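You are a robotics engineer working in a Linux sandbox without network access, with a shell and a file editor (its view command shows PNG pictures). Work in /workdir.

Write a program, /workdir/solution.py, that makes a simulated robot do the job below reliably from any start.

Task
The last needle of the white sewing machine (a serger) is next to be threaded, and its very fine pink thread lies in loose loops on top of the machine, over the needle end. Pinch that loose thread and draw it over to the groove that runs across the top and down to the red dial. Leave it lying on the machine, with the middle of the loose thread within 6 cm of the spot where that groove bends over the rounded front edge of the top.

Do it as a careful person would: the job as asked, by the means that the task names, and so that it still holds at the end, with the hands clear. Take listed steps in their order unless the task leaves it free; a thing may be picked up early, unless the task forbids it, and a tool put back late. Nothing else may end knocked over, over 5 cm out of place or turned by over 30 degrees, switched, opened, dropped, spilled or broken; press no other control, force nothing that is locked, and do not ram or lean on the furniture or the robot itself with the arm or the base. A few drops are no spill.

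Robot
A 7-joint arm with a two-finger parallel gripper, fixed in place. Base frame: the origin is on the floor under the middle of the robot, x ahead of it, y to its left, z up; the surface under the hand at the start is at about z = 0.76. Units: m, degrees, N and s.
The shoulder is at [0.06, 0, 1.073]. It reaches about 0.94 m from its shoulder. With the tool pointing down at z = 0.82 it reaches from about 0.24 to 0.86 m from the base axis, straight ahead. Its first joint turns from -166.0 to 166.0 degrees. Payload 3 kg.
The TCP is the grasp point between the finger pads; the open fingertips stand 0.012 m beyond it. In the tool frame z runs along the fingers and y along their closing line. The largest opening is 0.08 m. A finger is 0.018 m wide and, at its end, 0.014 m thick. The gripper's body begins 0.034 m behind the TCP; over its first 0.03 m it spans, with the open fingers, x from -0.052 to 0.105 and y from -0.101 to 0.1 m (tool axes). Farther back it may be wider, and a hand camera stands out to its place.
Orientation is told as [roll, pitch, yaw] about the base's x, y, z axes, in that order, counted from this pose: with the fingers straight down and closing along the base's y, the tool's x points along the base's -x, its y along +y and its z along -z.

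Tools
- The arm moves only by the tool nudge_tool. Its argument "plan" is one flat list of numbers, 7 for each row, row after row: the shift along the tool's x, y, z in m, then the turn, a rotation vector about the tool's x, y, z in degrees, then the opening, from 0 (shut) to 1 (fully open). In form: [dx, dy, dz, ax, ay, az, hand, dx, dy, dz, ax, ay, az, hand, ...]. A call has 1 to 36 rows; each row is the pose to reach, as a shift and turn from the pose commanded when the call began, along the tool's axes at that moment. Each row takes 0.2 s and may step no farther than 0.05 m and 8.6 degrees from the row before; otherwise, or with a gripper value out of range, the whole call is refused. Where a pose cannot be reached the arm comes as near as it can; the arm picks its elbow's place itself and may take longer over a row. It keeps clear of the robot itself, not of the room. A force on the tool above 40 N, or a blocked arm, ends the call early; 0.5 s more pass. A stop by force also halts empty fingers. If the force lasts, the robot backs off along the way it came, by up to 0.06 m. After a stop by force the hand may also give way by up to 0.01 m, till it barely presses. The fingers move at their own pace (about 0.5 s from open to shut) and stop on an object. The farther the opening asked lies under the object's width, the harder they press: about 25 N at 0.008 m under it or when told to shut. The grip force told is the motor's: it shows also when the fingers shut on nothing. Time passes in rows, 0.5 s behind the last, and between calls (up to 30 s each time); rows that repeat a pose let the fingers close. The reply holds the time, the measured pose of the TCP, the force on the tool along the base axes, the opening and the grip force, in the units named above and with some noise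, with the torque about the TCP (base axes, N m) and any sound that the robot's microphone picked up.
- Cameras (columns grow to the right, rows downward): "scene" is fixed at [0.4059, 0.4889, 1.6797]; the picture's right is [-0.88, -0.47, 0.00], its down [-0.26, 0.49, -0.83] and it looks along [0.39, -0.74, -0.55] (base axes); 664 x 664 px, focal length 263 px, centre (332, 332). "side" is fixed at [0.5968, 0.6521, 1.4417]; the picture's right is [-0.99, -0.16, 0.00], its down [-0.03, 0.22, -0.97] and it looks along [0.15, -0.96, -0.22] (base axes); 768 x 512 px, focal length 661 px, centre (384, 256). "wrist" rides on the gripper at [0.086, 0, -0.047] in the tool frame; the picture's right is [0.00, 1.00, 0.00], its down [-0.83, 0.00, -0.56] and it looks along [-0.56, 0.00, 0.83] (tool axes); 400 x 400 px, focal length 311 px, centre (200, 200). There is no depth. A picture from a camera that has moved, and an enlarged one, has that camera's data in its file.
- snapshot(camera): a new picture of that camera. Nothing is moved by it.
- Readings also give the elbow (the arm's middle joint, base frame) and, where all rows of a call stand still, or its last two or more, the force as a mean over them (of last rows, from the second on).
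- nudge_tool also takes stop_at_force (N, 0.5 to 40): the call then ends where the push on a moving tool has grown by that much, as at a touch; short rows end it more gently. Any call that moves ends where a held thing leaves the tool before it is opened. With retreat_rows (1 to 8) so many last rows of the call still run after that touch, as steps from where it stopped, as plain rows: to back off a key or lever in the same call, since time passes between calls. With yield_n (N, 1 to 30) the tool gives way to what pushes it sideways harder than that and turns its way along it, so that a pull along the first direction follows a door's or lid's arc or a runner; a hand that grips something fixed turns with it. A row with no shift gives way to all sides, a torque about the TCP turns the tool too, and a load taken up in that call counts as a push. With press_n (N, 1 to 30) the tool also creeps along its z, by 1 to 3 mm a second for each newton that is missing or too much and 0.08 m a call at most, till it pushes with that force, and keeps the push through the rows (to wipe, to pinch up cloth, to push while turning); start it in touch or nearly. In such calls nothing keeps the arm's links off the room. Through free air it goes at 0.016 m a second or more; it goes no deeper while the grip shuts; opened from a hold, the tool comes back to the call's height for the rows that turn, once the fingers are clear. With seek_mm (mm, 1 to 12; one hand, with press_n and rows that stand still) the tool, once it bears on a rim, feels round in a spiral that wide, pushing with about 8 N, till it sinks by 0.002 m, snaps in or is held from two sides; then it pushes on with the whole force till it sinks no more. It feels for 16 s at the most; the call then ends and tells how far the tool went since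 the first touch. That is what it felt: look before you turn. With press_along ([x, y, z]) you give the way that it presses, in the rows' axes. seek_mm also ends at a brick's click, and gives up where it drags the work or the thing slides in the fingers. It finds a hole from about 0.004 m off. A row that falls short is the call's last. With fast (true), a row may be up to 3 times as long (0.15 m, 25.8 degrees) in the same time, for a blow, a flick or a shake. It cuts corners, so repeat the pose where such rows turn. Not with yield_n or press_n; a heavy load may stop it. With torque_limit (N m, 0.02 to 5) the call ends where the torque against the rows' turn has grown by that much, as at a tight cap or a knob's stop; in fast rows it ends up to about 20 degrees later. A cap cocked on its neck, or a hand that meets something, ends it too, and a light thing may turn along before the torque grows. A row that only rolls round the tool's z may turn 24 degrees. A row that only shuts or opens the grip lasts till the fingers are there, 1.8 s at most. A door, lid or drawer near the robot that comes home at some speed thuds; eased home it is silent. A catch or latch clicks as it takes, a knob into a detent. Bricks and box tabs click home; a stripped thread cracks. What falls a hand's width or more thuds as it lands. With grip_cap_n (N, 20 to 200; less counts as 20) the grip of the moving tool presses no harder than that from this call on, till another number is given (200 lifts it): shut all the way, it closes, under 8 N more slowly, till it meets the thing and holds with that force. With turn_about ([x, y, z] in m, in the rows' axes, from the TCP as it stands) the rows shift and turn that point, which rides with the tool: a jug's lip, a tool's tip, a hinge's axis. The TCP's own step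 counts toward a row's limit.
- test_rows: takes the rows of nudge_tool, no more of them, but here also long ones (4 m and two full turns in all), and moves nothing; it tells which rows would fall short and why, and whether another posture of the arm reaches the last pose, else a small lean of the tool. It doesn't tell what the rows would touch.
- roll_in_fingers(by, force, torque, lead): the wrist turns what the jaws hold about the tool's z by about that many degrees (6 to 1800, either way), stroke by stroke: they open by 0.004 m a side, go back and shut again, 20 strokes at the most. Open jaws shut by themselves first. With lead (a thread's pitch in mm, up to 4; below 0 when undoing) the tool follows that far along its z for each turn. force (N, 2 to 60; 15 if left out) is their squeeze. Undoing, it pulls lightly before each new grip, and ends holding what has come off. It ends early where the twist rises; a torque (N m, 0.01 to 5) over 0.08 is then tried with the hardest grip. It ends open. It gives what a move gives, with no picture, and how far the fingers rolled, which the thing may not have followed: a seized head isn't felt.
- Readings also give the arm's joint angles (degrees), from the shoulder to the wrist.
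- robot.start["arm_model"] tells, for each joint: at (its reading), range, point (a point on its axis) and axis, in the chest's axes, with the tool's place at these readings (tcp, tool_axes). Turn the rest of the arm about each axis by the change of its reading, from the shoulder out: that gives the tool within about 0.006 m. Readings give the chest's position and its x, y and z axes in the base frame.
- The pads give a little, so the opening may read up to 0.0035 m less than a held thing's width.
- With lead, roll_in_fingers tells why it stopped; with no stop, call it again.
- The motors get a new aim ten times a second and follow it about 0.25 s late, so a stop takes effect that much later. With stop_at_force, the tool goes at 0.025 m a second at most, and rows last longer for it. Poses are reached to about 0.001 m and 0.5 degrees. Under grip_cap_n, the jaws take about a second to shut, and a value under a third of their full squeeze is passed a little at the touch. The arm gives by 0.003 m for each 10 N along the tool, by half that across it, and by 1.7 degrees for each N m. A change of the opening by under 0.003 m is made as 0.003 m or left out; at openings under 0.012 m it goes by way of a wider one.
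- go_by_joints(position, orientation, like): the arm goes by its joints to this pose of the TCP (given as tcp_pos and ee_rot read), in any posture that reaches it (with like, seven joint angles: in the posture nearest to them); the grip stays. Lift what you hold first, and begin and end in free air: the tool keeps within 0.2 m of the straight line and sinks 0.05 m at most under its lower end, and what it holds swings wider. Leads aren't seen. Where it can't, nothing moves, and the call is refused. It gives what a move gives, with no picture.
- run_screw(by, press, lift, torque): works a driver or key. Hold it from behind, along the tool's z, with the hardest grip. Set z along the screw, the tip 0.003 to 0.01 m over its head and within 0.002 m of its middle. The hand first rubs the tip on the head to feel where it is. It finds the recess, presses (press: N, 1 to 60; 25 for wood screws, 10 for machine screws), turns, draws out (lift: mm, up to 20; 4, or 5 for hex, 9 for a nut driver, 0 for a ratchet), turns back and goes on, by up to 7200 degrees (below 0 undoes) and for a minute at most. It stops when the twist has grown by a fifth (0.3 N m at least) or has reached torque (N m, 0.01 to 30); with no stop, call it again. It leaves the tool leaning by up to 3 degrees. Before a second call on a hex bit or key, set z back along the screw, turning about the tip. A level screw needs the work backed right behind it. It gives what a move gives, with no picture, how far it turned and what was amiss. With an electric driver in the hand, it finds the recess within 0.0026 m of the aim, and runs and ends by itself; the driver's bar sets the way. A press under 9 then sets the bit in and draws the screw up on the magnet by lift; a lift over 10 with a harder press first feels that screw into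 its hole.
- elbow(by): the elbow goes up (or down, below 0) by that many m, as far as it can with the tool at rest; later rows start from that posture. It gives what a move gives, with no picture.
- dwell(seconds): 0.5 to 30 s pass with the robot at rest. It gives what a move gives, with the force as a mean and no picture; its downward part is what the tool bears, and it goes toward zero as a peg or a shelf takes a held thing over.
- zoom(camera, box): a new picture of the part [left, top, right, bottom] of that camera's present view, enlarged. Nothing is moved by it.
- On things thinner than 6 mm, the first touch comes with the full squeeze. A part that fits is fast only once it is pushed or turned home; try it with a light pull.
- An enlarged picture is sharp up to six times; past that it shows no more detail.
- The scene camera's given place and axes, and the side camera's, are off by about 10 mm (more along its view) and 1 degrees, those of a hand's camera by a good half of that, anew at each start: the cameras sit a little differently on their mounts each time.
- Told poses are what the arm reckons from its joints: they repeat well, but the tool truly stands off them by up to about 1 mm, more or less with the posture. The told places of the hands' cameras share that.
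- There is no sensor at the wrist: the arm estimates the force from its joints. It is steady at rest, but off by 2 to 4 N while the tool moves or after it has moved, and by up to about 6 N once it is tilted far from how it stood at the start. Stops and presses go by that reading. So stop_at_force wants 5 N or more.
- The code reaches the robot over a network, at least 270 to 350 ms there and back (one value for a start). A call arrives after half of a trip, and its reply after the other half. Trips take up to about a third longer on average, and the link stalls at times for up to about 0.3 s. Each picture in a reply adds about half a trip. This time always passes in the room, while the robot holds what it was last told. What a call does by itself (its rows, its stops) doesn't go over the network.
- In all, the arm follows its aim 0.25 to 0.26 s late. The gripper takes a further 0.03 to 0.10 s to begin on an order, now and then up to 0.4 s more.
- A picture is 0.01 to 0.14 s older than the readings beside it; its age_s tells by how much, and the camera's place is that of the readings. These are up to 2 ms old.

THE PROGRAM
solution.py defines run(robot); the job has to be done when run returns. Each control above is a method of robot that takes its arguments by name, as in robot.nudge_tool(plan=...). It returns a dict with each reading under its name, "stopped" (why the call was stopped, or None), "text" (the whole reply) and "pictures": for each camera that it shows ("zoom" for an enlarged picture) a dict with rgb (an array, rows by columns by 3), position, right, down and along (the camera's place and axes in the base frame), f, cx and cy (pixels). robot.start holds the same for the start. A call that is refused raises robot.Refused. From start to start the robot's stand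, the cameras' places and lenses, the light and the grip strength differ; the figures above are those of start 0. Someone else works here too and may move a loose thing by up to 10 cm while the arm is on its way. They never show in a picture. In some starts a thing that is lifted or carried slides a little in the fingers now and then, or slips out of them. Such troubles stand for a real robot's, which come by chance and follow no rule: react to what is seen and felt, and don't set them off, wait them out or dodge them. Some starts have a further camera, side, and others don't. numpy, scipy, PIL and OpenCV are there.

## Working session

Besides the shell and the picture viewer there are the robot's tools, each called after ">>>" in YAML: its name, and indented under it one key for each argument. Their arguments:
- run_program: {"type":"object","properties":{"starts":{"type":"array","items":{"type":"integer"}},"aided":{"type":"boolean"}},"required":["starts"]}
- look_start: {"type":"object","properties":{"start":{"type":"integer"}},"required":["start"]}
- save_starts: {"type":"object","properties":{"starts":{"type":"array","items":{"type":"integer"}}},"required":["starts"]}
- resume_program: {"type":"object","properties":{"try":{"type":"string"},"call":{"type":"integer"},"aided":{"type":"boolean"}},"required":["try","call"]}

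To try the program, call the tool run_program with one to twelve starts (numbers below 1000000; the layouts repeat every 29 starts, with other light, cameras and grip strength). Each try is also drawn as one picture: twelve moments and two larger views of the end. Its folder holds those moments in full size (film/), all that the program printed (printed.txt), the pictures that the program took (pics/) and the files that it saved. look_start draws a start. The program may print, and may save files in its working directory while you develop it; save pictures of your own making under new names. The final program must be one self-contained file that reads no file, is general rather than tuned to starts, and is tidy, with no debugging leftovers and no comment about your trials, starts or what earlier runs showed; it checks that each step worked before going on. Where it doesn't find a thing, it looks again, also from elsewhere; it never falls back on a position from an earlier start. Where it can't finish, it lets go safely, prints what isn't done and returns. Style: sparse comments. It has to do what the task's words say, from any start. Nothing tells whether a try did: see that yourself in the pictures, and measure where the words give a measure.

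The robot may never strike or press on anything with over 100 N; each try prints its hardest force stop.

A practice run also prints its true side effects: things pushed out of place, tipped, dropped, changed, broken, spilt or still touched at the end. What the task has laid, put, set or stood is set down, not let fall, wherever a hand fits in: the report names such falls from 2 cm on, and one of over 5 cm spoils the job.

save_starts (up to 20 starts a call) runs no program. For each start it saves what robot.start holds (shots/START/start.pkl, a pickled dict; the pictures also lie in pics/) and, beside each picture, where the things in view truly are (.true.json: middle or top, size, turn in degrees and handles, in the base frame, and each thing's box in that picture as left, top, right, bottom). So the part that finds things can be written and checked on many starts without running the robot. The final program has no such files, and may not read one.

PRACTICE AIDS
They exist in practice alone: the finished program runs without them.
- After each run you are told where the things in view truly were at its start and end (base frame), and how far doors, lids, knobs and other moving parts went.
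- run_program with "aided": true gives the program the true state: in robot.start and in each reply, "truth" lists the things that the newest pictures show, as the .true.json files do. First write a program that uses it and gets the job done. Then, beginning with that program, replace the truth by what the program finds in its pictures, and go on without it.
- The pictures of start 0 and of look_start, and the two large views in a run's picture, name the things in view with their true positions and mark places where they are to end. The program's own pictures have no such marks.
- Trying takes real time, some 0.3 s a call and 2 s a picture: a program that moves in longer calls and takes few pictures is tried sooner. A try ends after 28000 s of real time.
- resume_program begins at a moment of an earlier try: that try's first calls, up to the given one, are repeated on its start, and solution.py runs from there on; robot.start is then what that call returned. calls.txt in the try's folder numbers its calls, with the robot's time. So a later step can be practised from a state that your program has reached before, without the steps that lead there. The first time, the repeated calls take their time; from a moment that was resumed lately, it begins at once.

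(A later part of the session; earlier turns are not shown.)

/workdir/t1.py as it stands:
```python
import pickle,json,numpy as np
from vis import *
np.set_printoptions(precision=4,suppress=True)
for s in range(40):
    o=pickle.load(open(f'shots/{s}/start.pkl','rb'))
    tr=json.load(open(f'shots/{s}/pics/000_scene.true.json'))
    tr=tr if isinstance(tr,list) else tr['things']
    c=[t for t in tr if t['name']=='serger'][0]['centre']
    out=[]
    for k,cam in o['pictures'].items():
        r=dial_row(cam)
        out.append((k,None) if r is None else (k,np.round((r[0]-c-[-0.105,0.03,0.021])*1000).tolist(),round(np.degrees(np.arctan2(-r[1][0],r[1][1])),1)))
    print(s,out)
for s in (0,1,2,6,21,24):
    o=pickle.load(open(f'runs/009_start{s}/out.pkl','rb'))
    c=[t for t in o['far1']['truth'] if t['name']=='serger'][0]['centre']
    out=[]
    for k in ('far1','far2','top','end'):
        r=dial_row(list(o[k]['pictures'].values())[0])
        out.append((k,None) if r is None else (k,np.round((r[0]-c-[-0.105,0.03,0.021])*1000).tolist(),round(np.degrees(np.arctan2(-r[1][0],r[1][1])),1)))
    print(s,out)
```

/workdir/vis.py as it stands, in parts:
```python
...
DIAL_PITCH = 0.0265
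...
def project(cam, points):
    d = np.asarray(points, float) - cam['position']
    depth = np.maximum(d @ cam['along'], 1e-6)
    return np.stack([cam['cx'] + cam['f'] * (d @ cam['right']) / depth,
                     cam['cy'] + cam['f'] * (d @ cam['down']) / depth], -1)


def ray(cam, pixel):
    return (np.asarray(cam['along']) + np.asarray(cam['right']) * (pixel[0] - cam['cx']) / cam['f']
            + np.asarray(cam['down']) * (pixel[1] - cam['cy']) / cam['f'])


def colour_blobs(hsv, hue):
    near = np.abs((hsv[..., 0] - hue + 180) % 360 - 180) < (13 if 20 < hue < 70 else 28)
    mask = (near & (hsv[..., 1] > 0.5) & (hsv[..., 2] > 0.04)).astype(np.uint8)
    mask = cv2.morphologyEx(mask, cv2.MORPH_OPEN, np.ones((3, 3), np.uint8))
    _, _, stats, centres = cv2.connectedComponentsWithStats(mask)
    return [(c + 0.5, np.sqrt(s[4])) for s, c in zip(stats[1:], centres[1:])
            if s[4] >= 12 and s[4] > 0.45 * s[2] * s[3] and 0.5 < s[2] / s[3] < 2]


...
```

View /workdir/pics/a.png

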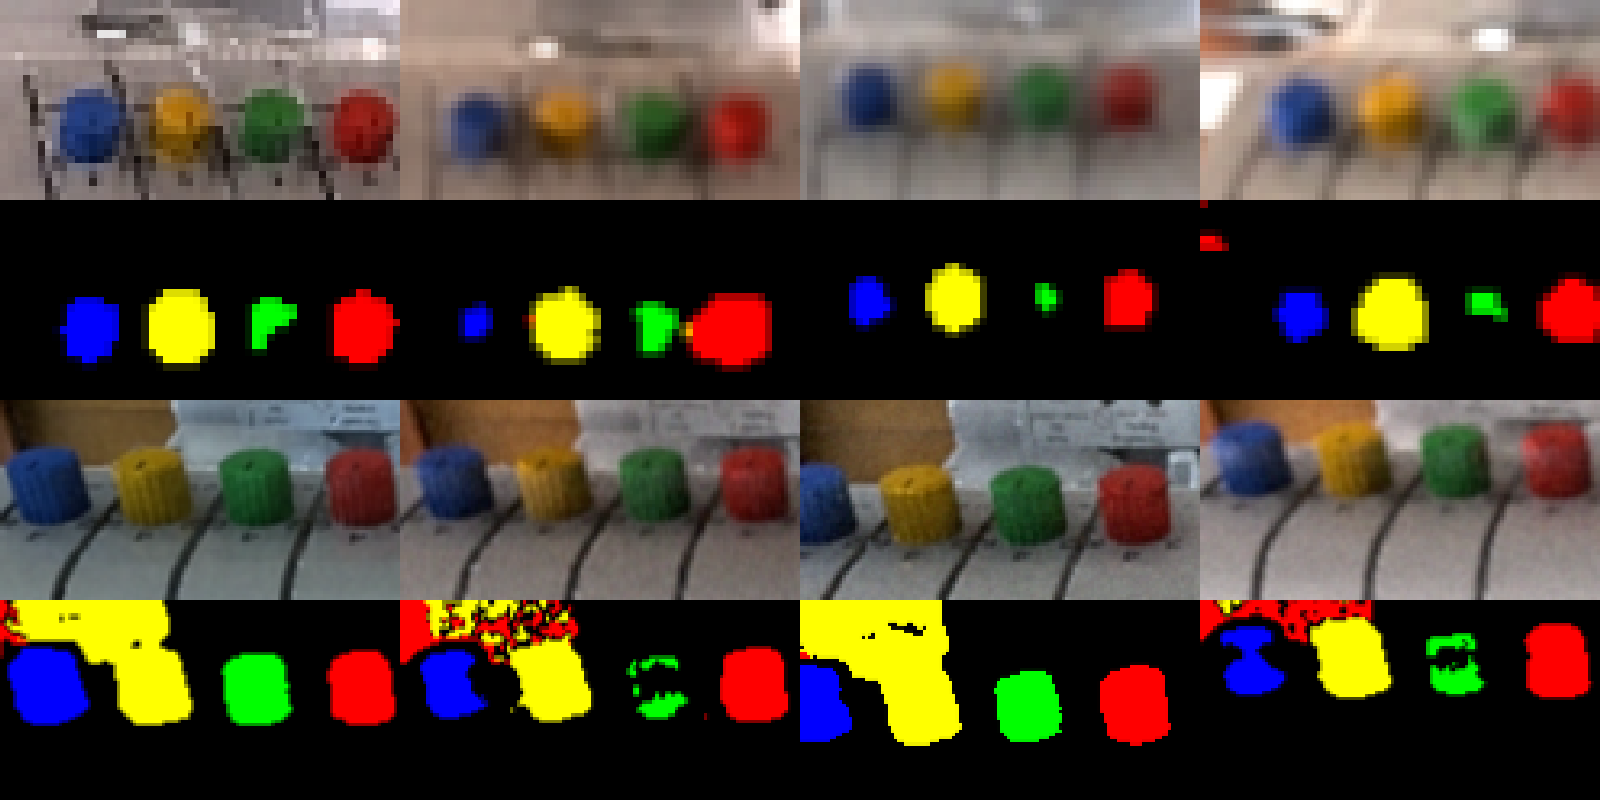

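```bash
cd /workdir && python3 - <<'E'
s=open('vis.py').read()
s=s[:s.index('def colour_blobs')]+'''def balanced_hsv(rgb):
    img = cv2.GaussianBlur(rgb.astype(np.float32) / 255, (0, 0), 0.7) + 1e-3
    white = np.ones(3, np.float32)
    for _ in range(3):
        now = img / white
        grey = (now.min(-1) > 0.68 * now.max(-1)) & (img.max(-1) > 0.1) & (img.max(-1) < 0.9)
        if grey.any():
            white = np.median(img[grey] / img[grey].mean(-1, keepdims=True), axis=0)
    return cv2.cvtColor(img / white, cv2.COLOR_RGB2HSV)


def hue_mask(hsv, hue, width):
    return (np.abs((hsv[..., 0] - hue + 180) % 360 - 180) < width) & (hsv[..., 1] > 0.35) & (hsv[..., 2] > 0.04)


def round_blobs(mask):
    mask = cv2.morphologyEx(mask.astype(np.uint8), cv2.MORPH_OPEN, np.ones((3, 3), np.uint8))
    _, _, stats, centres = cv2.connectedComponentsWithStats(mask)
    return [(c + 0.5, np.sqrt(area)) for (_, _, w, h, area), c in zip(stats[1:], centres[1:])
            if area >= max(12, 0.45 * w * h) and 0.5 < w / h < 2]


def find_dials(cam):
    """Pixels of the blue, green and red dials, which stand in a row with the yellow one."""
    hsv = balanced_hsv(cam['rgb'])
    blues, greens, reds = (round_blobs(hue_mask(hsv, *band)) for band in ((222, 30), (125, 40), (355, 18)))
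    yellow = hue_mask(hsv, 42, 18)
    best, best_error = None, 0.3
    for blue, green, red in itertools.product(blues, greens, reds):
        pitch = np.linalg.norm(red[0] - blue[0]) / 3
        if not all(0.35 * pitch < size < 0.9 * pitch for _, size in (blue, green, red)):
            continue
        error = np.linalg.norm((blue[0] + 2 * red[0]) / 3 - green[0]) / pitch
        column, row = ((blue[0] + green[0]) / 2).astype(int)
        if error < best_error and yellow[row, column]:
            best, best_error = (blue[0], green[0], red[0]), error
    return best


def dial_row(cam):
    pixels = find_dials(cam)
    if pixels is None:
        return None
    rays = np.array([ray(cam, p) for p in pixels])
    step, red = np.polyfit([-3, -1, 0], rays / -rays[:, 2:], 1)
    drop = DIAL_PITCH / np.linalg.norm(step)
    return cam['position'] + drop * red, step / np.linalg.norm(step)
'''
open('vis.py','w').write('import itertools\n'+s)
E
python3 t1.py | sed 's/np.float64//g'
```

```text
0 [('scene', None), ('wrist', [-4.0, 1.0, -6.0], (0.4)), ('side', None)]
1 [('scene', None), ('wrist', [4.0, -3.0, -15.0], (-1.2)), ('side', None)]
2 [('scene', None), ('wrist', [1.0, -5.0, 7.0], (0.5)), ('side', None)]
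3 [('scene', None), ('wrist', [-4.0, -6.0, 4.0], (0.5)), ('side', None)]
4 [('scene', None), ('wrist', [2.0, 4.0, -5.0], (-0.4)), ('side', None)]
5 [('scene', [6.0, 3.0, -6.0], (-0.2)), ('wrist', [12.0, -6.0, 1.0], (0.0)), ('side', None)]
6 [('scene', None), ('wrist', [1.0, 12.0, -3.0], (0.6)), ('side', [-1.0, 14.0, 19.0], (-0.5))]
7 [('scene', [-10.0, 3.0, 20.0], (1.8)), ('wrist', [9.0, -1.0, 18.0], (1.6)), ('side', None)]
8 [('scene', [19.0, -2.0, -16.0], (0.7)), ('wrist', [-8.0, -8.0, -3.0], (-0.4)), ('side', None)]
9 [('scene', None), ('wrist', [6.0, 2.0, 7.0], (-0.2)), ('side', None)]
10 [('scene', [13.0, 6.0, -21.0], (-2.4)), ('wrist', [13.0, -6.0, -10.0], (-2.5)), ('side', None)]
11 [('scene', None), ('wrist', [-1.0, 7.0, -0.0], (0.2)), ('side', None)]
12 [('scene', None), ('wrist', [-10.0, 12.0, 7.0], (-1.3)), ('side', None)]
13 [('scene', None), ('wrist', [-1.0, 3.0, -14.0], (0.8)), ('side', None)]
14 [('scene', None), ('wrist', [-5.0, -6.0, 11.0], (0.8)), ('side', None)]
15 [('scene', None), ('wrist', [11.0, 3.0, 3.0], (1.0)), ('side', None)]
16 [('scene', None), ('wrist', [7.0, 8.0, 6.0], (-0.3)), ('side', None)]
17 [('scene', None), ('wrist', [-7.0, 8.0, 5.0], (-0.1)), ('side', None)]
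18 [('scene', None), ('wrist', [9.0, -1.0, -10.0], (-0.5)), ('side', None)]
19 [('scene', None), ('wrist', [4.0, -4.0, 17.0], (0.3)), ('side', None)]
20 [('scene', [-30.0, 19.0, 37.0], (-0.0)), ('wrist', [3.0, -4.0, 4.0], (0.8)), ('side', None)]
21 [('scene', None), ('wrist', [13.0, 0.0, -12.0], (-1.2)), ('side', None)]
22 [('scene', None), ('wrist', [3.0, -8.0, 1.0], (0.3)), ('side', None)]
23 [('scene', None), ('wrist', [5.0, 1.0, -6.0], (0.0)), ('side', None)]
24 [('scene', None), ('wrist', [-5.0, -0.0, -11.0], (-0.0)), ('side', None)]
25 [('scene', None), ('wrist', [12.0, 3.0, 1.0], (-0.1)), ('side', [6.0, 6.0, 9.0], (1.0))]
26 [('scene', None), ('wrist', [4.0, -7.0, -9.0], (0.2)), ('side', [-5.0, 5.0, 3.0], (-0.7))]
27 [('scene', None), ('wrist', [4.0, -0.0, -4.0], (0.3)), ('side', [-20.0, 16.0, 13.0], (0.1))]
28 [('scene', None), ('wrist', [14.0, 2.0, 7.0], (-0.2)), ('side', None)]
29 [('scene', None), ('wrist', [22.0, -7.0, -10.0], (0.1)), ('side', None)]
30 [('scene', None), ('wrist', [5.0, 10.0, 1.0], (1.3)), ('side', None)]
31 [('scene', None), ('wrist', [3.0, -8.0, -2.0], (0.1)), ('side', None)]
32 [('scene', None), ('wrist', [2.0, 4.0, -2.0], (-0.2)), ('side', None)]
33 [('scene', None), ('wrist', [-0.0, -2.0, -3.0], (-0.4)), ('side', [-9.0, 28.0, 21.0], (-0.5))]
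34 [('scene', None), ('wrist', [5.0, -2.0, -10.0], (0.0)), ('side', None)]
35 [('scene', None), ('wrist', [5.0, -2.0, -1.0], (-0.0)), ('side', None)]
36 [('scene', [-8.0, -11.0, -3.0], (1.1)), ('wrist', [7.0, 2.0, 4.0], (0.4)), ('side', None)]
37 [('scene', None), ('wrist', [-5.0, -7.0, 6.0], (0.0)), ('side', [0.0, -6.0, -3.0], (1.0))]
38 [('scene', None), ('wrist', [-2.0, -9.0, -11.0], (-0.1)), ('side', None)]
39 [('scene', None), ('wrist', [-4.0, 2.0, -1.0], (-0.0)), ('side', None)]
0 [('far1', [-3.0, 2.0, 0.0], (-0.4)), ('far2', [-4.0, 3.0, 3.0], (-0.6)), ('top', [-4.0, 3.0, 3.0], (-0.5)), ('end', [-4.0, 3.0, 1.0], (-0.5))]
1 [('far1', [1.0, -1.0, -6.0], (-0.8)), ('far2', [-1.0, -1.0, -7.0], (-0.4)), ('top', [-0.0, -1.0, -7.0], (-0.6)), ('end', [0.0, -1.0, -8.0], (-0.4))]
2 [('far1', [-1.0, -4.0, 8.0], (-0.2)), ('far2', [-3.0, -3.0, 10.0], (-0.3)), ('top', [-3.0, -3.0, 10.0], (-0.3)), ('end', [-3.0, -3.0, 10.0], (-0.5))]
6 [('far1', [-3.0, 8.0, 2.0], (-0.3)), ('far2', [-4.0, 6.0, 1.0], (0.1)), ('top', [-4.0, 6.0, 0.0], (0.1)), ('end', [-3.0, 7.0, 1.0], (-0.0))]
21 [('far1', [6.0, 1.0, -4.0], (-0.5)), ('far2', [4.0, 2.0, -3.0], (-0.9)), ('top', [4.0, 2.0, -4.0], (-0.9)), ('end', [4.0, 2.0, -4.0], (-0.6))]
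24 [('far1', [-5.0, 0.0, -7.0], (-1.1)), ('far2', [-7.0, 0.0, -7.0], (-0.3)), ('top', [-7.0, -0.0, -8.0], (-0.3)), ('end', [-7.0, 0.0, -8.0], (-0.5))]
```

```bash
cd /workdir && cat > t2.py <<'E'
import pickle,json,numpy as np
from vis import *
def line_maps(rgb):
    img = cv2.GaussianBlur(rgb.astype(np.float32), (0, 0), 1.0) + 8
    ratio = img / (cv2.GaussianBlur(cv2.medianBlur(rgb, 21).astype(np.float32),(0,0),1.0) + 8)
    pink = ratio[..., 0] - (0.7*ratio[..., 1]+0.3*ratio[...,2])
    return pink, 1 - ratio[..., 0]
rows=[]
for s,key in ((0,'top'),(1,'top'),(6,'top'),(21,'top'),(24,'top'),(1,'end'),(21,'end'),(24,'end')):
    o=pickle.load(open(f'runs/009_start{s}/out.pkl','rb'))
    red,al=dial_row(o['far1']['pictures']['zoom'])
    back=np.array([al[1],-al[0],0])
    U,V=np.meshgrid(np.arange(0.01,0.135,0.0005),np.arange(-0.06,0.18,0.0005),indexing='ij')
    P=red+U[...,None]*back+V[...,None]*al+[0,0,0.0487]
    pk=np.zeros(U.shape,np.float32); dk=pk.copy(); im=np.zeros(U.shape+(3,),np.uint8)
    for k in (0,1):
        c=o[f'{key}{k}']['pictures']['zoom']
        p,d=line_maps(c['rgb'])
        uv=(project(c,P)-0.5).astype(np.float32)
        pk=np.maximum(pk,cv2.remap(p,uv,None,cv2.INTER_LINEAR)); dk=np.maximum(dk,cv2.remap(d,uv,None,cv2.INTER_LINEAR))
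        im=np.maximum(im,cv2.remap(c['rgb'],uv,None,cv2.INTER_LINEAR))
        print(s,key,k,'mad',np.round(1.48*np.median(np.abs(p)),4),'p99.5',np.round(np.percentile(p,99.5),3), 'dark mad',np.round(1.48*np.median(np.abs(d)),4))
    g=lambda a,m: np.repeat(np.clip(a/m*255,0,255).astype(np.uint8)[...,None],3,-1)
    rows.append(np.hstack([im,g(pk,0.12),g(dk,0.25)]))
cv2.imwrite('pics/a.png',np.vstack(rows)[...,::-1])
E
python3 t2.py
```

```text
0 top 0 mad 0.0039 p99.5 0.059 dark mad 0.0081
0 top 1 mad 0.0053 p99.5 0.081 dark mad 0.0094
1 top 0 mad 0.0049 p99.5 0.057 dark mad 0.0119
1 top 1 mad 0.0068 p99.5 0.127 dark mad 0.0139
6 top 0 mad 0.0033 p99.5 0.049 dark mad 0.0079
6 top 1 mad 0.0046 p99.5 0.083 dark mad 0.0087
21 top 0 mad 0.0056 p99.5 0.053 dark mad 0.0132
21 top 1 mad 0.007 p99.5 0.119 dark mad 0.0139
24 top 0 mad 0.0039 p99.5 0.054 dark mad 0.0096
24 top 1 mad 0.0052 p99.5 0.136 dark mad 0.0112
1 end 0 mad 0.0048 p99.5 0.087 dark mad 0.0116
1 end 1 mad 0.0058 p99.5 0.122 dark mad 0.0118
21 end 0 mad 0.0055 p99.5 0.088 dark mad 0.0126
21 end 1 mad 0.0059 p99.5 0.114 dark mad 0.012
24 end 0 mad 0.0039 p99.5 0.077 dark mad 0.0094
24 end 1 mad 0.0042 p99.5 0.129 dark mad 0.0089
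```

View /workdir/pics/a.png

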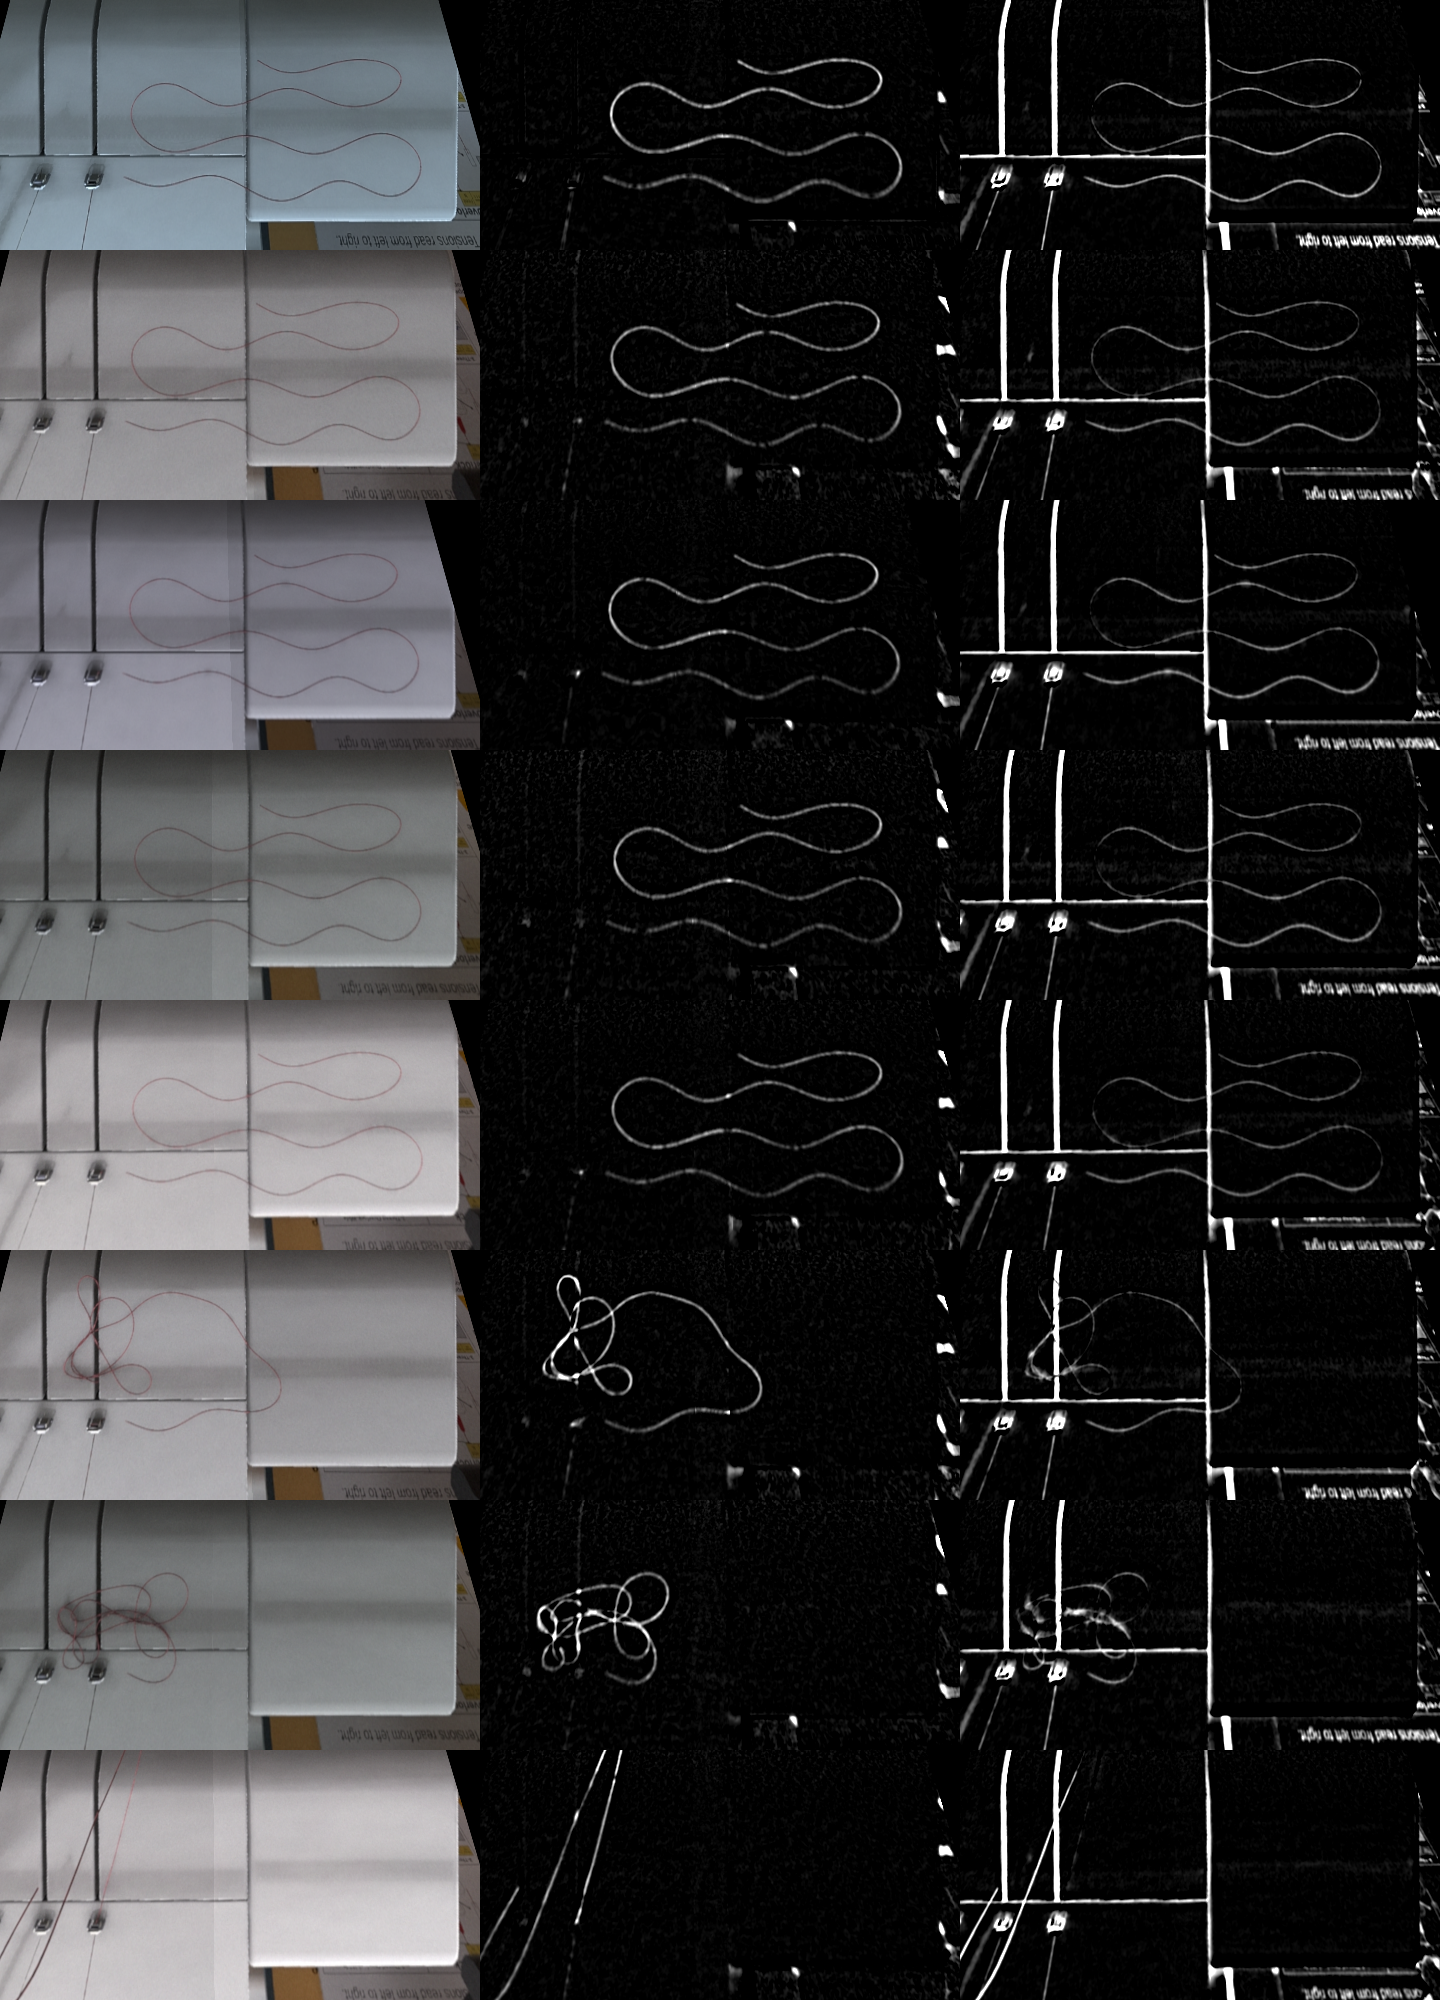

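```bash
cd /workdir && cat runs/015*/res.json | python3 -c "
import sys,re,collections
t=sys.stdin.read()
c=collections.Counter(re.sub(r'[\d.]+','#',m) for m in re.findall(r'\[\"(?:close|lift|lower|shake|wipe|pin|twist|regrip)\", \"([^\"]+)\"',t))
for k,v in c.items(): print(v,k)
"; cat runs/015_start13/log.txt | head -12; head -20 runs/015_start13/calls.txt | cut -c1-250; ls runs/015_start13
```

```text
3 stopped in row #: the held thing left the tool; the commanded pose is now the measured one
go [0.72 0.15 1.16] 3.3 [0.7204, 0.1503, 1.1602] [-0.1, 0.1, -89.9] F [-0.3, -0.5, 0.5] op 0.0799 0.0 
go [0.761 0.14  1.099] 5.5 [0.7613, 0.1403, 1.0995] [-0.1, 0.1, -89.9] F [-0.9, 0.1, -0.3] op 0.0799 0.1 
go [0.761 0.14  1.094] 6.5 [0.7613, 0.1401, 1.0945] [-0.1, 0.1, -89.9] F [-0.8, 0.2, 0.3] op 0.0799 0.0 
go [0.761 0.14  1.081] 9.0 [0.7616, 0.14, 1.0862] [0.2, 0.1, -89.9] F [-0.3, 0.9, 1.0] op 0.0799 0.0 stopped in row 7: the force on the tool changed by
go [0.7616 0.14   1.0862] 13.6 [0.7605, 0.14, 1.0865] [0.0, 0.0, -90.0] F [-1.4, 0.4, 4.8] op 0.0 16.6 
go [0.7575 0.125  1.1105] 15.6 [0.7583, 0.125, 1.1082] [0.1, 0.0, -90.0] F [-0.3, 0.6, -0.7] op 0.0 16.2 
go [0.7605 0.143  1.0935] 17.8 [0.761, 0.1434, 1.0904] [0.0, 0.0, -90.0] F [-0.8, -0.4, -0.4] op 0.0 16.4 
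go [0.7605 0.143  1.0935] 19.2 [0.7612, 0.1433, 1.0907] [0.0, 0.0, -90.0] F [-0.8, -0.5, -0.5] op 0.024 0.1 
go [0.7575 0.14   1.1145] 21.0 [0.7582, 0.1399, 1.112] [0.0, 0.0, -90.0] F [-1.1, -0.7, -0.1] op 0.024 0.1 
go [0.761 0.125 1.099] 23.2 [0.7612, 0.1255, 1.0956] [-0.1, 20.0, -90.1] F [-1.5, 1.8, 0.1] op 0.0797 0.0 
go [0.761 0.125 1.094] 25.0 [0.7613, 0.1246, 1.0914] [-0.1, 20.0, -90.0] F [-1.5, 2.3, 1.1] op 0.0797 0.2 
go [0.761 0.125 1.081] 26.8 [0.7616, 0.1247, 1.0887] [0.0, 20.0, -90.0] F [-1.4, 2.4, 1.8] op 0.0797 0.1 stopped in row 5: the force on the tool changed by
1 3.3 s nudge_tool
2 3.6 s zoom
3 5.5 s nudge_tool
4 6.5 s nudge_tool
5 9.0 s nudge_tool
6 13.6 s nudge_tool
7 15.6 s nudge_tool
8 17.8 s nudge_tool
9 19.2 s nudge_tool
10 21.0 s nudge_tool
11 23.2 s nudge_tool
12 25.0 s nudge_tool
13 26.8 s nudge_tool
14 31.2 s nudge_tool
15 33.1 s nudge_tool
16 35.3 s nudge_tool
17 36.7 s nudge_tool
18 38.6 s nudge_tool
19 40.2 s nudge_tool
20 41.3 s nudge_tool
calls.txt
film
film.png
log.txt
pics
printed.txt
res.json
solution.py
```

```bash
cd /workdir && cat > main.py <<'E'
"""Pinch the serger's loose pink thread and draw it over to the groove of the red dial.

Places on the machine are (back, along): from the red dial back across the top, and along the
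row of dials towards the needle end. Heights count from the top's face. Units: m, degrees, N.
"""
import itertools
from collections import namedtuple

import cv2
import numpy as np
from scipy.sparse.csgraph import shortest_path
from scipy.spatial.distance import cdist
from scipy.spatial.transform import Rotation

# The serger.
DIAL_PITCH = 0.0265
TOP_ABOVE_DIALS = 0.049
FRONT_EDGE = 0.037
TOP_BACK = (0.012, 0.116)
TOP_ALONG = (-0.075, 0.165)

# The gripper.
TOOL_DOWN = np.diag([-1.0, 1.0, -1.0])
FULL_OPENING = 0.08
TIP = 0.012
FINGER_WIDTH = 0.018
FINGER_THICKNESS = 0.014
PINCH_GAP = 0.00164     # holds the thread without pressing it into the pads
RELEASE_GAP = 0.024

# The job.
CARRY_HEIGHT = 0.018
LAY_HEIGHT = 0.006
LAY_OFFSET = np.array([0.022, -0.004])    # behind the rounded edge, so that no loop slides off
LAY_YAW = -35
TOLERANCE = 0.06
GOOD_ENOUGH = 0.045
ATTEMPTS = 5
CELL = 0.0005

Top = namedtuple('Top', 'thread seams spot')
Pinch = namedtuple('Pinch', 'place yaw opening')


class NotDone(Exception):
    pass


def project(cam, points):
    d = np.asarray(points, float) - cam['position']
    depth = np.maximum(d @ cam['along'], 1e-6)
    return np.stack([cam['cx'] + cam['f'] * (d @ cam['right']) / depth,
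                     cam['cy'] + cam['f'] * (d @ cam['down']) / depth], -1)


def ray(cam, pixel):
    return (np.asarray(cam['along']) + np.asarray(cam['right']) * (pixel[0] - cam['cx']) / cam['f']
            + np.asarray(cam['down']) * (pixel[1] - cam['cy']) / cam['f'])


def sample(image, cam, points):
    return cv2.remap(image, (project(cam, points) - 0.5).astype(np.float32), None, cv2.INTER_LINEAR)


def balanced_hsv(rgb):
    img = cv2.GaussianBlur(rgb.astype(np.float32) / 255, (0, 0), 0.7) + 1e-3
    white = np.ones(3, np.float32)
    for _ in range(3):
        now = img / white
        grey = (now.min(-1) > 0.68 * now.max(-1)) & (img.max(-1) > 0.1) & (img.max(-1) < 0.9)
        if grey.any():
            white = np.median(img[grey] / img[grey].mean(-1, keepdims=True), axis=0)
    return cv2.cvtColor(img / white, cv2.COLOR_RGB2HSV)


def hue_mask(hsv, hue, width):
    return (np.abs((hsv[..., 0] - hue + 180) % 360 - 180) < width) & (hsv[..., 1] > 0.35) & (hsv[..., 2] > 0.04)


def round_blobs(mask):
    mask = cv2.morphologyEx(mask.astype(np.uint8), cv2.MORPH_OPEN, np.ones((3, 3), np.uint8))
    _, _, stats, centres = cv2.connectedComponentsWithStats(mask)
    return [(centre + 0.5, np.sqrt(area)) for (_, _, w, h, area), centre in zip(stats[1:], centres[1:])
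            if area >= max(12, 0.45 * w * h) and 0.5 < w / h < 2]


def find_dials(rgb):
    """Pixels of the blue, green and red dials, which stand in a row with the yellow one."""
    hsv = balanced_hsv(rgb)
    blues, greens, reds = (round_blobs(hue_mask(hsv, *band)) for band in ((222, 30), (125, 40), (355, 18)))
    yellow = hue_mask(hsv, 42, 18)
    best, best_error = None, 0.3
    for blue, green, red in itertools.product(blues, greens, reds):
        pitch = np.linalg.norm(red[0] - blue[0]) / 3
        if not all(0.35 * pitch < size < 0.9 * pitch for _, size in (blue, green, red)):
            continue
        error = np.linalg.norm((blue[0] + 2 * red[0]) / 3 - green[0]) / pitch
        column, row = ((blue[0] + green[0]) / 2).astype(int)
        if error < best_error and yellow[row, column]:
            best, best_error = (blue[0], green[0], red[0]), error
    return best


def find_fingertips(rgb):
    """Pixel of the middle of the end of the shut, dark pads, seen against the white top."""
    grey = cv2.GaussianBlur(rgb.astype(np.float32).mean(-1), (0, 0), 1)
    dark = (grey < 0.55 * np.median(grey[:len(grey) // 3])).astype(np.uint8)
    dark = cv2.morphologyEx(dark, cv2.MORPH_CLOSE, np.ones((1, 7), np.uint8))
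    count, labels, stats, _ = cv2.connectedComponentsWithStats(
        cv2.morphologyEx(dark, cv2.MORPH_OPEN, np.ones((41, 41), np.uint8)))
    if count < 2:
        return None
    rows, columns = np.nonzero(labels == 1 + stats[1:, cv2.CC_STAT_AREA].argmax())
    end = np.median([rows[columns == c].min() for c in np.unique(columns)[::5]])
    return np.array([columns[rows < end + 25].mean() + 0.5, end])


def fine_lines(rgb):
    """How much pinker, and how much darker, each pixel is than its surroundings."""
    def smooth(image):
        return cv2.GaussianBlur(image.astype(np.float32), (0, 0), 1.1) + 8
    ratio = smooth(rgb) / smooth(cv2.medianBlur(np.ascontiguousarray(rgb), 31))
    return ratio @ np.float32([1, -0.7, -0.3]), 1 - ratio[..., 0]


def long_parts(mask, length):
    joined = cv2.dilate(mask.astype(np.uint8), np.ones((5, 5), np.uint8))
    _, labels, stats, _ = cv2.connectedComponentsWithStats(joined)
    return mask & (np.hypot(stats[:, 2], stats[:, 3]) > length / CELL)[labels]


def thinned(points, spacing=0.003):
    """The mean of the points in each square of a grid."""
    _, square = np.unique(np.floor(points / spacing), axis=0, return_inverse=True)
    square = square.ravel()
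    return np.stack([np.bincount(square, axis) for axis in points.T], -1) / np.bincount(square)[:, None]


class Machine:
    def __init__(self, origin, along):
        self.origin = origin
        self.axes = np.array([[along[1], -along[0], 0], [along[0], along[1], 0], [0, 0, 1]])

    @classmethod
    def seen_in(cls, cam):
        pixels = find_dials(cam['rgb'])
        if pixels is None:
            return None
        rays = np.array([ray(cam, pixel) for pixel in pixels])
        step, red = np.polyfit([-3, -1, 0], rays / -rays[:, 2:], 1)
        drop = DIAL_PITCH / np.linalg.norm(step)
        return cls(cam['position'] + drop * red + [0, 0, TOP_ABOVE_DIALS], step / np.linalg.norm(step))

    def point(self, place, height=0.0):
        return self.origin + np.asarray(place) @ self.axes[:2] + [0, 0, height]

    def pose(self, place, height, yaw=0):
        """The upright tool's pose with its fingertips at that height over a place."""
        turn = self.axes.T @ Rotation.from_euler('z', yaw, degrees=True).as_matrix()
        return self.point(place, height + TIP), turn @ TOOL_DOWN


class Hand:
    def __init__(self, robot):
        self.robot = robot
        self.reading = robot.start
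        self.opening = FULL_OPENING
        self.camera_error = np.zeros(3)

    @property
    def position(self):
        return np.array(self.reading['tcp_pos'], float)

    @property
    def axes(self):
        return Rotation.from_euler('xyz', self.reading['ee_rot'], degrees=True).as_matrix() @ TOOL_DOWN

    def point(self, offset):
        return self.position + np.asarray(offset) @ self.axes.T

    def rows(self, position, axes, step):
        shift = self.axes.T @ (position - self.position)
        turn = Rotation.from_matrix(self.axes.T @ axes).as_rotvec(degrees=True)
        count = int(np.clip(np.ceil(max(np.linalg.norm(shift) / step, np.linalg.norm(turn) / 6)), 1, 36))
        return [float(value) for k in range(1, count + 1)
                for value in (*shift * k / count, *turn * k / count, self.opening / FULL_OPENING)]

    def nudge(self, plan, **options):
        self.reading = self.robot.nudge_tool(plan=plan, **options)
        return self.reading['stopped'] or ''

    def reaches(self, position, axes):
        return 'every row is in reach' in self.robot.test_rows(plan=self.rows(position, axes, 0.04))['text']

    def move(self, position, axes, step=0.04):
        for _ in range(3):
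            stop = self.nudge(self.rows(position, axes, step))
            if 'left the tool' not in stop:
                break
        if np.linalg.norm(self.position - position) > 0.012:
            raise NotDone(f'the hand did not get where it had to go ({stop})')

    def rise(self, by):
        self.move(self.position + [0, 0, by], self.axes, 0.01)

    def grip(self, opening, **options):
        self.opening = opening
        for _ in range(2):
            if not self.nudge([0, 0, 0, 0, 0, 0, opening / FULL_OPENING] * 3, **options):
                break

    def touch_down(self, depth):
        stop = self.nudge(self.rows(self.position - [0, 0, depth], self.axes, 0.002), stop_at_force=5)
        return 'force' in stop

    def corrected(self, cam):
        return dict(cam, position=cam['position'] - self.axes @ self.camera_error)

    def look(self):
        return self.corrected(self.robot.snapshot(camera='wrist')['pictures']['wrist'])

    def look_at(self, points):
        """An enlarged picture that takes in the points."""
        whole = self.robot.start['pictures']['wrist']
        start = Hand(self.robot)
        pixels = project(whole, start.point((np.asarray(points) - self.position) @ self.axes + self.camera_error))
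        size = np.array(whole['rgb'].shape[1::-1])
        side = min(np.ptp(pixels, axis=0).max(), size.min())
        corner = np.clip((pixels.min(0) + pixels.max(0) - side) / 2, 0, size - side)
        box = [int(value) for value in (*corner, *(corner + int(side)))]
        return self.corrected(self.robot.zoom(camera='wrist', box=box)['pictures']['zoom'])

    def look_at_fingertips(self):
        return self.look_at(self.point([[FINGER_WIDTH / 2, side, TIP] for side in (-0.028, 0.028)]))

    def calibrate(self):
        """Corrects the camera's place by where it sees the shut fingertips."""
        cam = self.look_at_fingertips()
        pixel = find_fingertips(cam['rgb'])
        if pixel is not None:
            true = self.point([FINGER_WIDTH / 2, 0, TIP]) - cam['position']
            error = self.axes.T @ (ray(cam, pixel) * (true @ cam['along']) - true)
            if np.linalg.norm(error) < 0.015:
                self.camera_error = self.camera_error + error

    def has_thread(self):
        cam = self.look_at_fingertips()
        window = np.stack(np.meshgrid(FINGER_WIDTH / 2 + np.linspace(0.0005, 0.003, 8),
                                      np.linspace(-0.002, 0.002, 21), TIP, indexing='ij'), -1)[:, :, 0]
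        pink = sample(fine_lines(cam['rgb'])[0], cam, self.point(window))
        return np.median(pink.max(1)) > 0.06


def search_views(hand):
    """Pictures in which to look for the machine, from here first and then from elsewhere."""
    yield hand.robot.start['pictures']['wrist']
    height = hand.position[2]
    for ahead, bearing in ((0.45, 0), (0.45, -25), (0.45, 25), (0.3, 0), (0.45, -55), (0.45, 55)):
        turn = Rotation.from_euler('z', bearing, degrees=True).as_matrix()
        hand.move(turn @ [ahead, 0, height], turn @ TOOL_DOWN)
        yield hand.look()


def find_machine(hand):
    for cam in search_views(hand):
        rough = Machine.seen_in(cam)
        if rough is None:
            continue
        hand.opening = 0
        hand.move(*rough.pose((-0.14, 0.025), 0.175))
        hand.calibrate()
        machine = Machine.seen_in(hand.look_at(rough.point([(0, -0.125), (0, 0.045)], -TOP_ABOVE_DIALS)))
        if machine is not None:
            return machine
    raise NotDone('the serger was not found')


def survey(hand, machine, shift=(0, 0)):
    """Maps the thread and the seams on the top, and the spot where the red dial's groove bends."""
    hand.opening = FULL_OPENING
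    hand.move(*machine.pose(np.add((-0.026, 0.048), shift), 0.128))
    places = np.stack(np.meshgrid(np.arange(*TOP_BACK, CELL), np.arange(*TOP_ALONG, CELL), indexing='ij'), -1)
    tiles = []
    for part in np.array_split(machine.point(places), 3, axis=1):
        middle = part.mean((0, 1))
        cam = hand.look_at(middle + 1.1 * (part[[0, 0, -1, -1], [0, -1, 0, -1]] - middle))
        tiles.append(sample(np.dstack(fine_lines(cam['rgb'])), cam, part))
    pink, dark = np.moveaxis(np.hstack(tiles), -1, 0)
    thread = long_parts(pink > max(0.028, 6 * np.median(np.abs(pink))), 0.014)
    seams = long_parts(dark > 0.2, 0.02) & ~thread
    along = places[0, :, 1]
    beside_dial = (along > -DIAL_PITCH) & (along < 0)
    groove = np.median(dark[np.abs(places[:, 0, 0] - FRONT_EDGE - 0.015) < 0.015], axis=0) * beside_dial
    if groove.max() < 0.2 or thread.sum() < 200:
        return None
    spot = np.array([FRONT_EDGE, along[groove > 0.6 * groove.max()].mean()])
    return Top(thinned(places[thread]), thinned(places[seams]).reshape(-1, 2), spot)


def find_thread(hand, machine):
    for shift in ((0, 0), (-0.03, -0.03), (0.02, 0.03), (-0.06, 0)):
        top = survey(hand, machine, shift)
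        if top is not None:
            return top
    raise NotDone('the thread or its groove was not seen on the top')


def pinches(top):
    """Pinches in the order of how near to the spot they should bring the thread's middle."""
    lay = top.spot + LAY_OFFSET
    gaps = cdist(top.thread, top.thread)
    between = shortest_path(np.where(gaps < 0.005, gaps, 3 * gaps), directed=False)
    from_lay = top.thread - lay
    distance = np.linalg.norm(from_lay, axis=1) + 1e-9
    ranked = []
    for place in itertools.product(np.arange(0.046, 0.08, 0.003), np.arange(0.005, 0.15, 0.004)):
        # Near the grooves the hand is turned so that it stays clear of the threads on the mast.
        for yaw in (y for y in (-90, -65, -40, -15) if y >= np.interp(place[1], (0.02, 0.055), (-40, -90))):
            cos, sin = np.cos(np.radians(yaw)), np.sin(np.radians(yaw))
            thread, seams = (np.abs((points - place) @ [[cos, -sin], [sin, cos]]) for points in top[:2])
            for opening in (FULL_OPENING, 0.05, 0.03):
                caught = (thread[:, 0] < FINGER_WIDTH / 4) & (thread[:, 1] < opening / 2 - 0.003)
                if not caught.any():
                    continue
                reach = opening / 2 + FINGER_THICKNESS
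                swept = FINGER_WIDTH / 2 + 0.002
                treads = ((thread[:, 0] < swept) & (thread[:, 1] > opening / 2 - 0.002) & (thread[:, 1] < reach)).any()
                snags = ((seams[:, 0] < swept) & (seams[:, 1] < reach)).any()
                trailing = from_lay * np.minimum(1, between[caught].min(0) / distance)[:, None]
                miss = np.linalg.norm(trailing.mean(0))
                ranked.append((miss + 0.015 * treads + 0.025 * snags, Pinch(np.array(place), yaw, opening)))
    return [pinch for _, pinch in sorted(ranked, key=lambda entry: entry[0])]


def pinch_thread(hand, machine, top):
    for pinch in pinches(top)[:40]:
        if hand.reaches(*machine.pose(pinch.place, 0.016, pinch.yaw)):
            break
    else:
        raise NotDone('the thread lies out of reach')
    hand.opening = pinch.opening
    hand.move(*machine.pose(pinch.place - (0.03, 0), 0.06, pinch.yaw))
    hand.move(*machine.pose(pinch.place, 0.016, pinch.yaw), 0.015)
    if not hand.touch_down(0.034):
        raise NotDone('the top of the machine was not felt')
    hand.grip(PINCH_GAP, press_n=5, grip_cap_n=20)
    machine.origin[2] = hand.position[2] - TIP
    return pinch


def draw_over(hand, machine, pinch, lay):
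    """Draws the pinched thread to the groove; stops where the fingers turn out to be empty."""
    for share, yaw_share in ((0.2, 0), (0.55, 0.8), (0.85, 1)):
        place = pinch.place + share * (lay - pinch.place)
        yaw = pinch.yaw + yaw_share * (LAY_YAW - pinch.yaw)
        hand.move(*machine.pose(place, CARRY_HEIGHT, yaw), 0.006)
        if not hand.has_thread():
            pass
    hand.move(*machine.pose(lay, LAY_HEIGHT, LAY_YAW), 0.004)


def let_go(hand, machine):
    hand.grip(RELEASE_GAP)
    hand.rise(0.02)
    hand.look_at_fingertips()
    hand.rise(0.015)
    hand.look_at_fingertips()


def run(robot):
    hand = Hand(robot)
    machine = find_machine(hand)
    top = find_thread(hand, machine)
    for _ in range(ATTEMPTS):
        pinch = pinch_thread(hand, machine, top)
        draw_over(hand, machine, pinch, top.spot + LAY_OFFSET)
        let_go(hand, machine)
        top = find_thread(hand, machine)
        miss = np.linalg.norm(top.thread.mean(0) - top.spot)
        if miss < GOOD_ENOUGH:
            break
E
cat > harness.py <<'E'


# ---- development harness
import pickle as _pk, time as _tm
_LOG = open('log.txt', 'w'); _REC = []
def _log(*a): print(*a, file=_LOG, flush=True)
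class _Proxy:
    def __init__(s, r): s._r = r; s.start = r.start; s.Refused = r.Refused; _REC.append(('start', {}, r.start))
    def __getattr__(s, name):
        def call(**kw):
            import inspect
            who = '<'.join(f.function for f in inspect.stack()[1:5] if not f.function.startswith('_'))
            r = getattr(s._r, name)(**kw); _REC.append((name + ':' + who, kw, r))
            th = [(t['centre'], t['top_z']) for t in r.get('truth') or [] if t['name'] == 'pink thread']
            if name == 'nudge_tool': _log(who, r['t'], r['tcp_pos'], r['ee_rot'], 'F', r['force'], 'op', r['opening'], r['grasp_force'], th, (r['stopped'] or '')[:110])
            return r
        return call
def _wrap(name, show):
    f = globals()[name]
    def g(*a, **k):
        t = _tm.process_time(); r = f(*a, **k); _log('##', name, show(r, *a), f'{_tm.process_time() - t:.1f}s'); _REC.append(('ret:' + name, {}, show(r, *a))); return r
    globals()[name] = g
_wrap('find_machine', lambda m, h: (m.origin.round(4).tolist(), m.axes[1].round(3).tolist(), h.camera_error.round(4).tolist()))
_wrap('survey', lambda t, h, m, *a: t and (len(t.thread), m.point(t.thread.mean(0)).round(4).tolist(), m.point(t.spot).round(4).tolist(), round(float(np.linalg.norm(t.thread.mean(0) - t.spot)), 4)))
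_wrap('pinch_thread', lambda p, h, m, t: (m.point(p.place).round(4).tolist(), p.yaw, p.opening))
_ht = Hand.has_thread
def _has(s):
    r = _ht(s); _log('## has_thread', r); _REC.append(('ret:has_thread', {}, bool(r))); return r
Hand.has_thread = _has
_run = run
def run(robot):
    try: _run(_Proxy(robot))
    finally: _pk.dump(_REC, open('rec.pkl', 'wb'))
E
cat main.py harness.py > solution.py; python3 -c "import solution"
```

```text
(no output)
```

>>> run_program:
  starts: [25]
  aided: true

```text
start 25: the program ran to its end; ended at 41 s after 28 calls; force stops 0; side effects: none; picture: runs/016_start25/film.png
truly, at the start (base frame, m): pink thread middle [0.767, 0.055, 1.075]; serger middle [0.795, -0.052, 1.005], turned -90.0 degrees
truly, at the end (base frame, m): pink thread middle [0.759, -0.025, 1.075]; serger middle [0.795, -0.052, 1.005], turned -90.0 degrees; red tension dial middle [0.691, -0.022, 1.026], turned to 0.0 degrees (shut -60.0, open 60.0); green tension dial middle [0.691, -0.049, 1.026], turned to 0.0 degrees (shut -60.0, open 60.0); mast thread middle [0.862, -0.038, 1.158]; yellow tension dial middle [0.691, -0.075, 1.026], turned to 0.0 degrees (shut -60.0, open 60.0); blue tension dial middle [0.691, -0.101, 1.026], turned to 0.0 degrees (shut -60.0, open 60.0); mast thread middle [0.862, -0.084, 1.158]; needle air button middle [0.696, 0.11, 0.983], slid to -0.0 (shut 0.0, open 0.003); foot pressure dial middle [0.758, 0.157, 1.018], turned to 0.0 degrees (shut -60.0, open 60.0); mast thread middle [0.862, -0.129, 1.158]; mast thread middle [0.862, -0.175, 1.158]; feed thread middle [0.923, -0.04, 1.066]; feed thread middle [0.926, -0.105, 1.066]; presser foot middle [0.739, 0.064, 0.887], slid to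 -0.0001 (shut -0.001, open 0.005); looper fine-tuning knob middle [0.749, -0.035, 0.878], turned to 0.0 degrees (shut -90.0, open 50.0)
truly, parts that move: red tension dial turns from -60 (shut) to 60 (open) degrees: -0 at the start, -0 to -0 on the way, 0 at the end; green tension dial turns from -60 (shut) to 60 (open) degrees: -0 at the start, -0 to -0 on the way, 0 at the end; yellow tension dial turns from -60 (shut) to 60 (open) degrees: -0 at the start, -0 to -0 on the way, 0 at the end; blue tension dial turns from -60 (shut) to 60 (open) degrees: -0 at the start, -0 to -0 on the way, 0 at the end; needle air button slides from 0 (shut) to 3 (open) mm: -0 at the start, -0 to -0 on the way, -0 at the end; foot pressure dial turns from -60 (shut) to 60 (open) degrees: -0 at the start, -0 to -0 on the way, 0 at the end; stitch width dial turns from -60 (shut) to 60 (open) degrees: 0 at the start, 0 to 0 on the way, -0 at the end; presser foot slides from -1 (shut) to 5 (open) mm: -0 at the start, -0.1 to -0 on the way, -0.1 at the end
```

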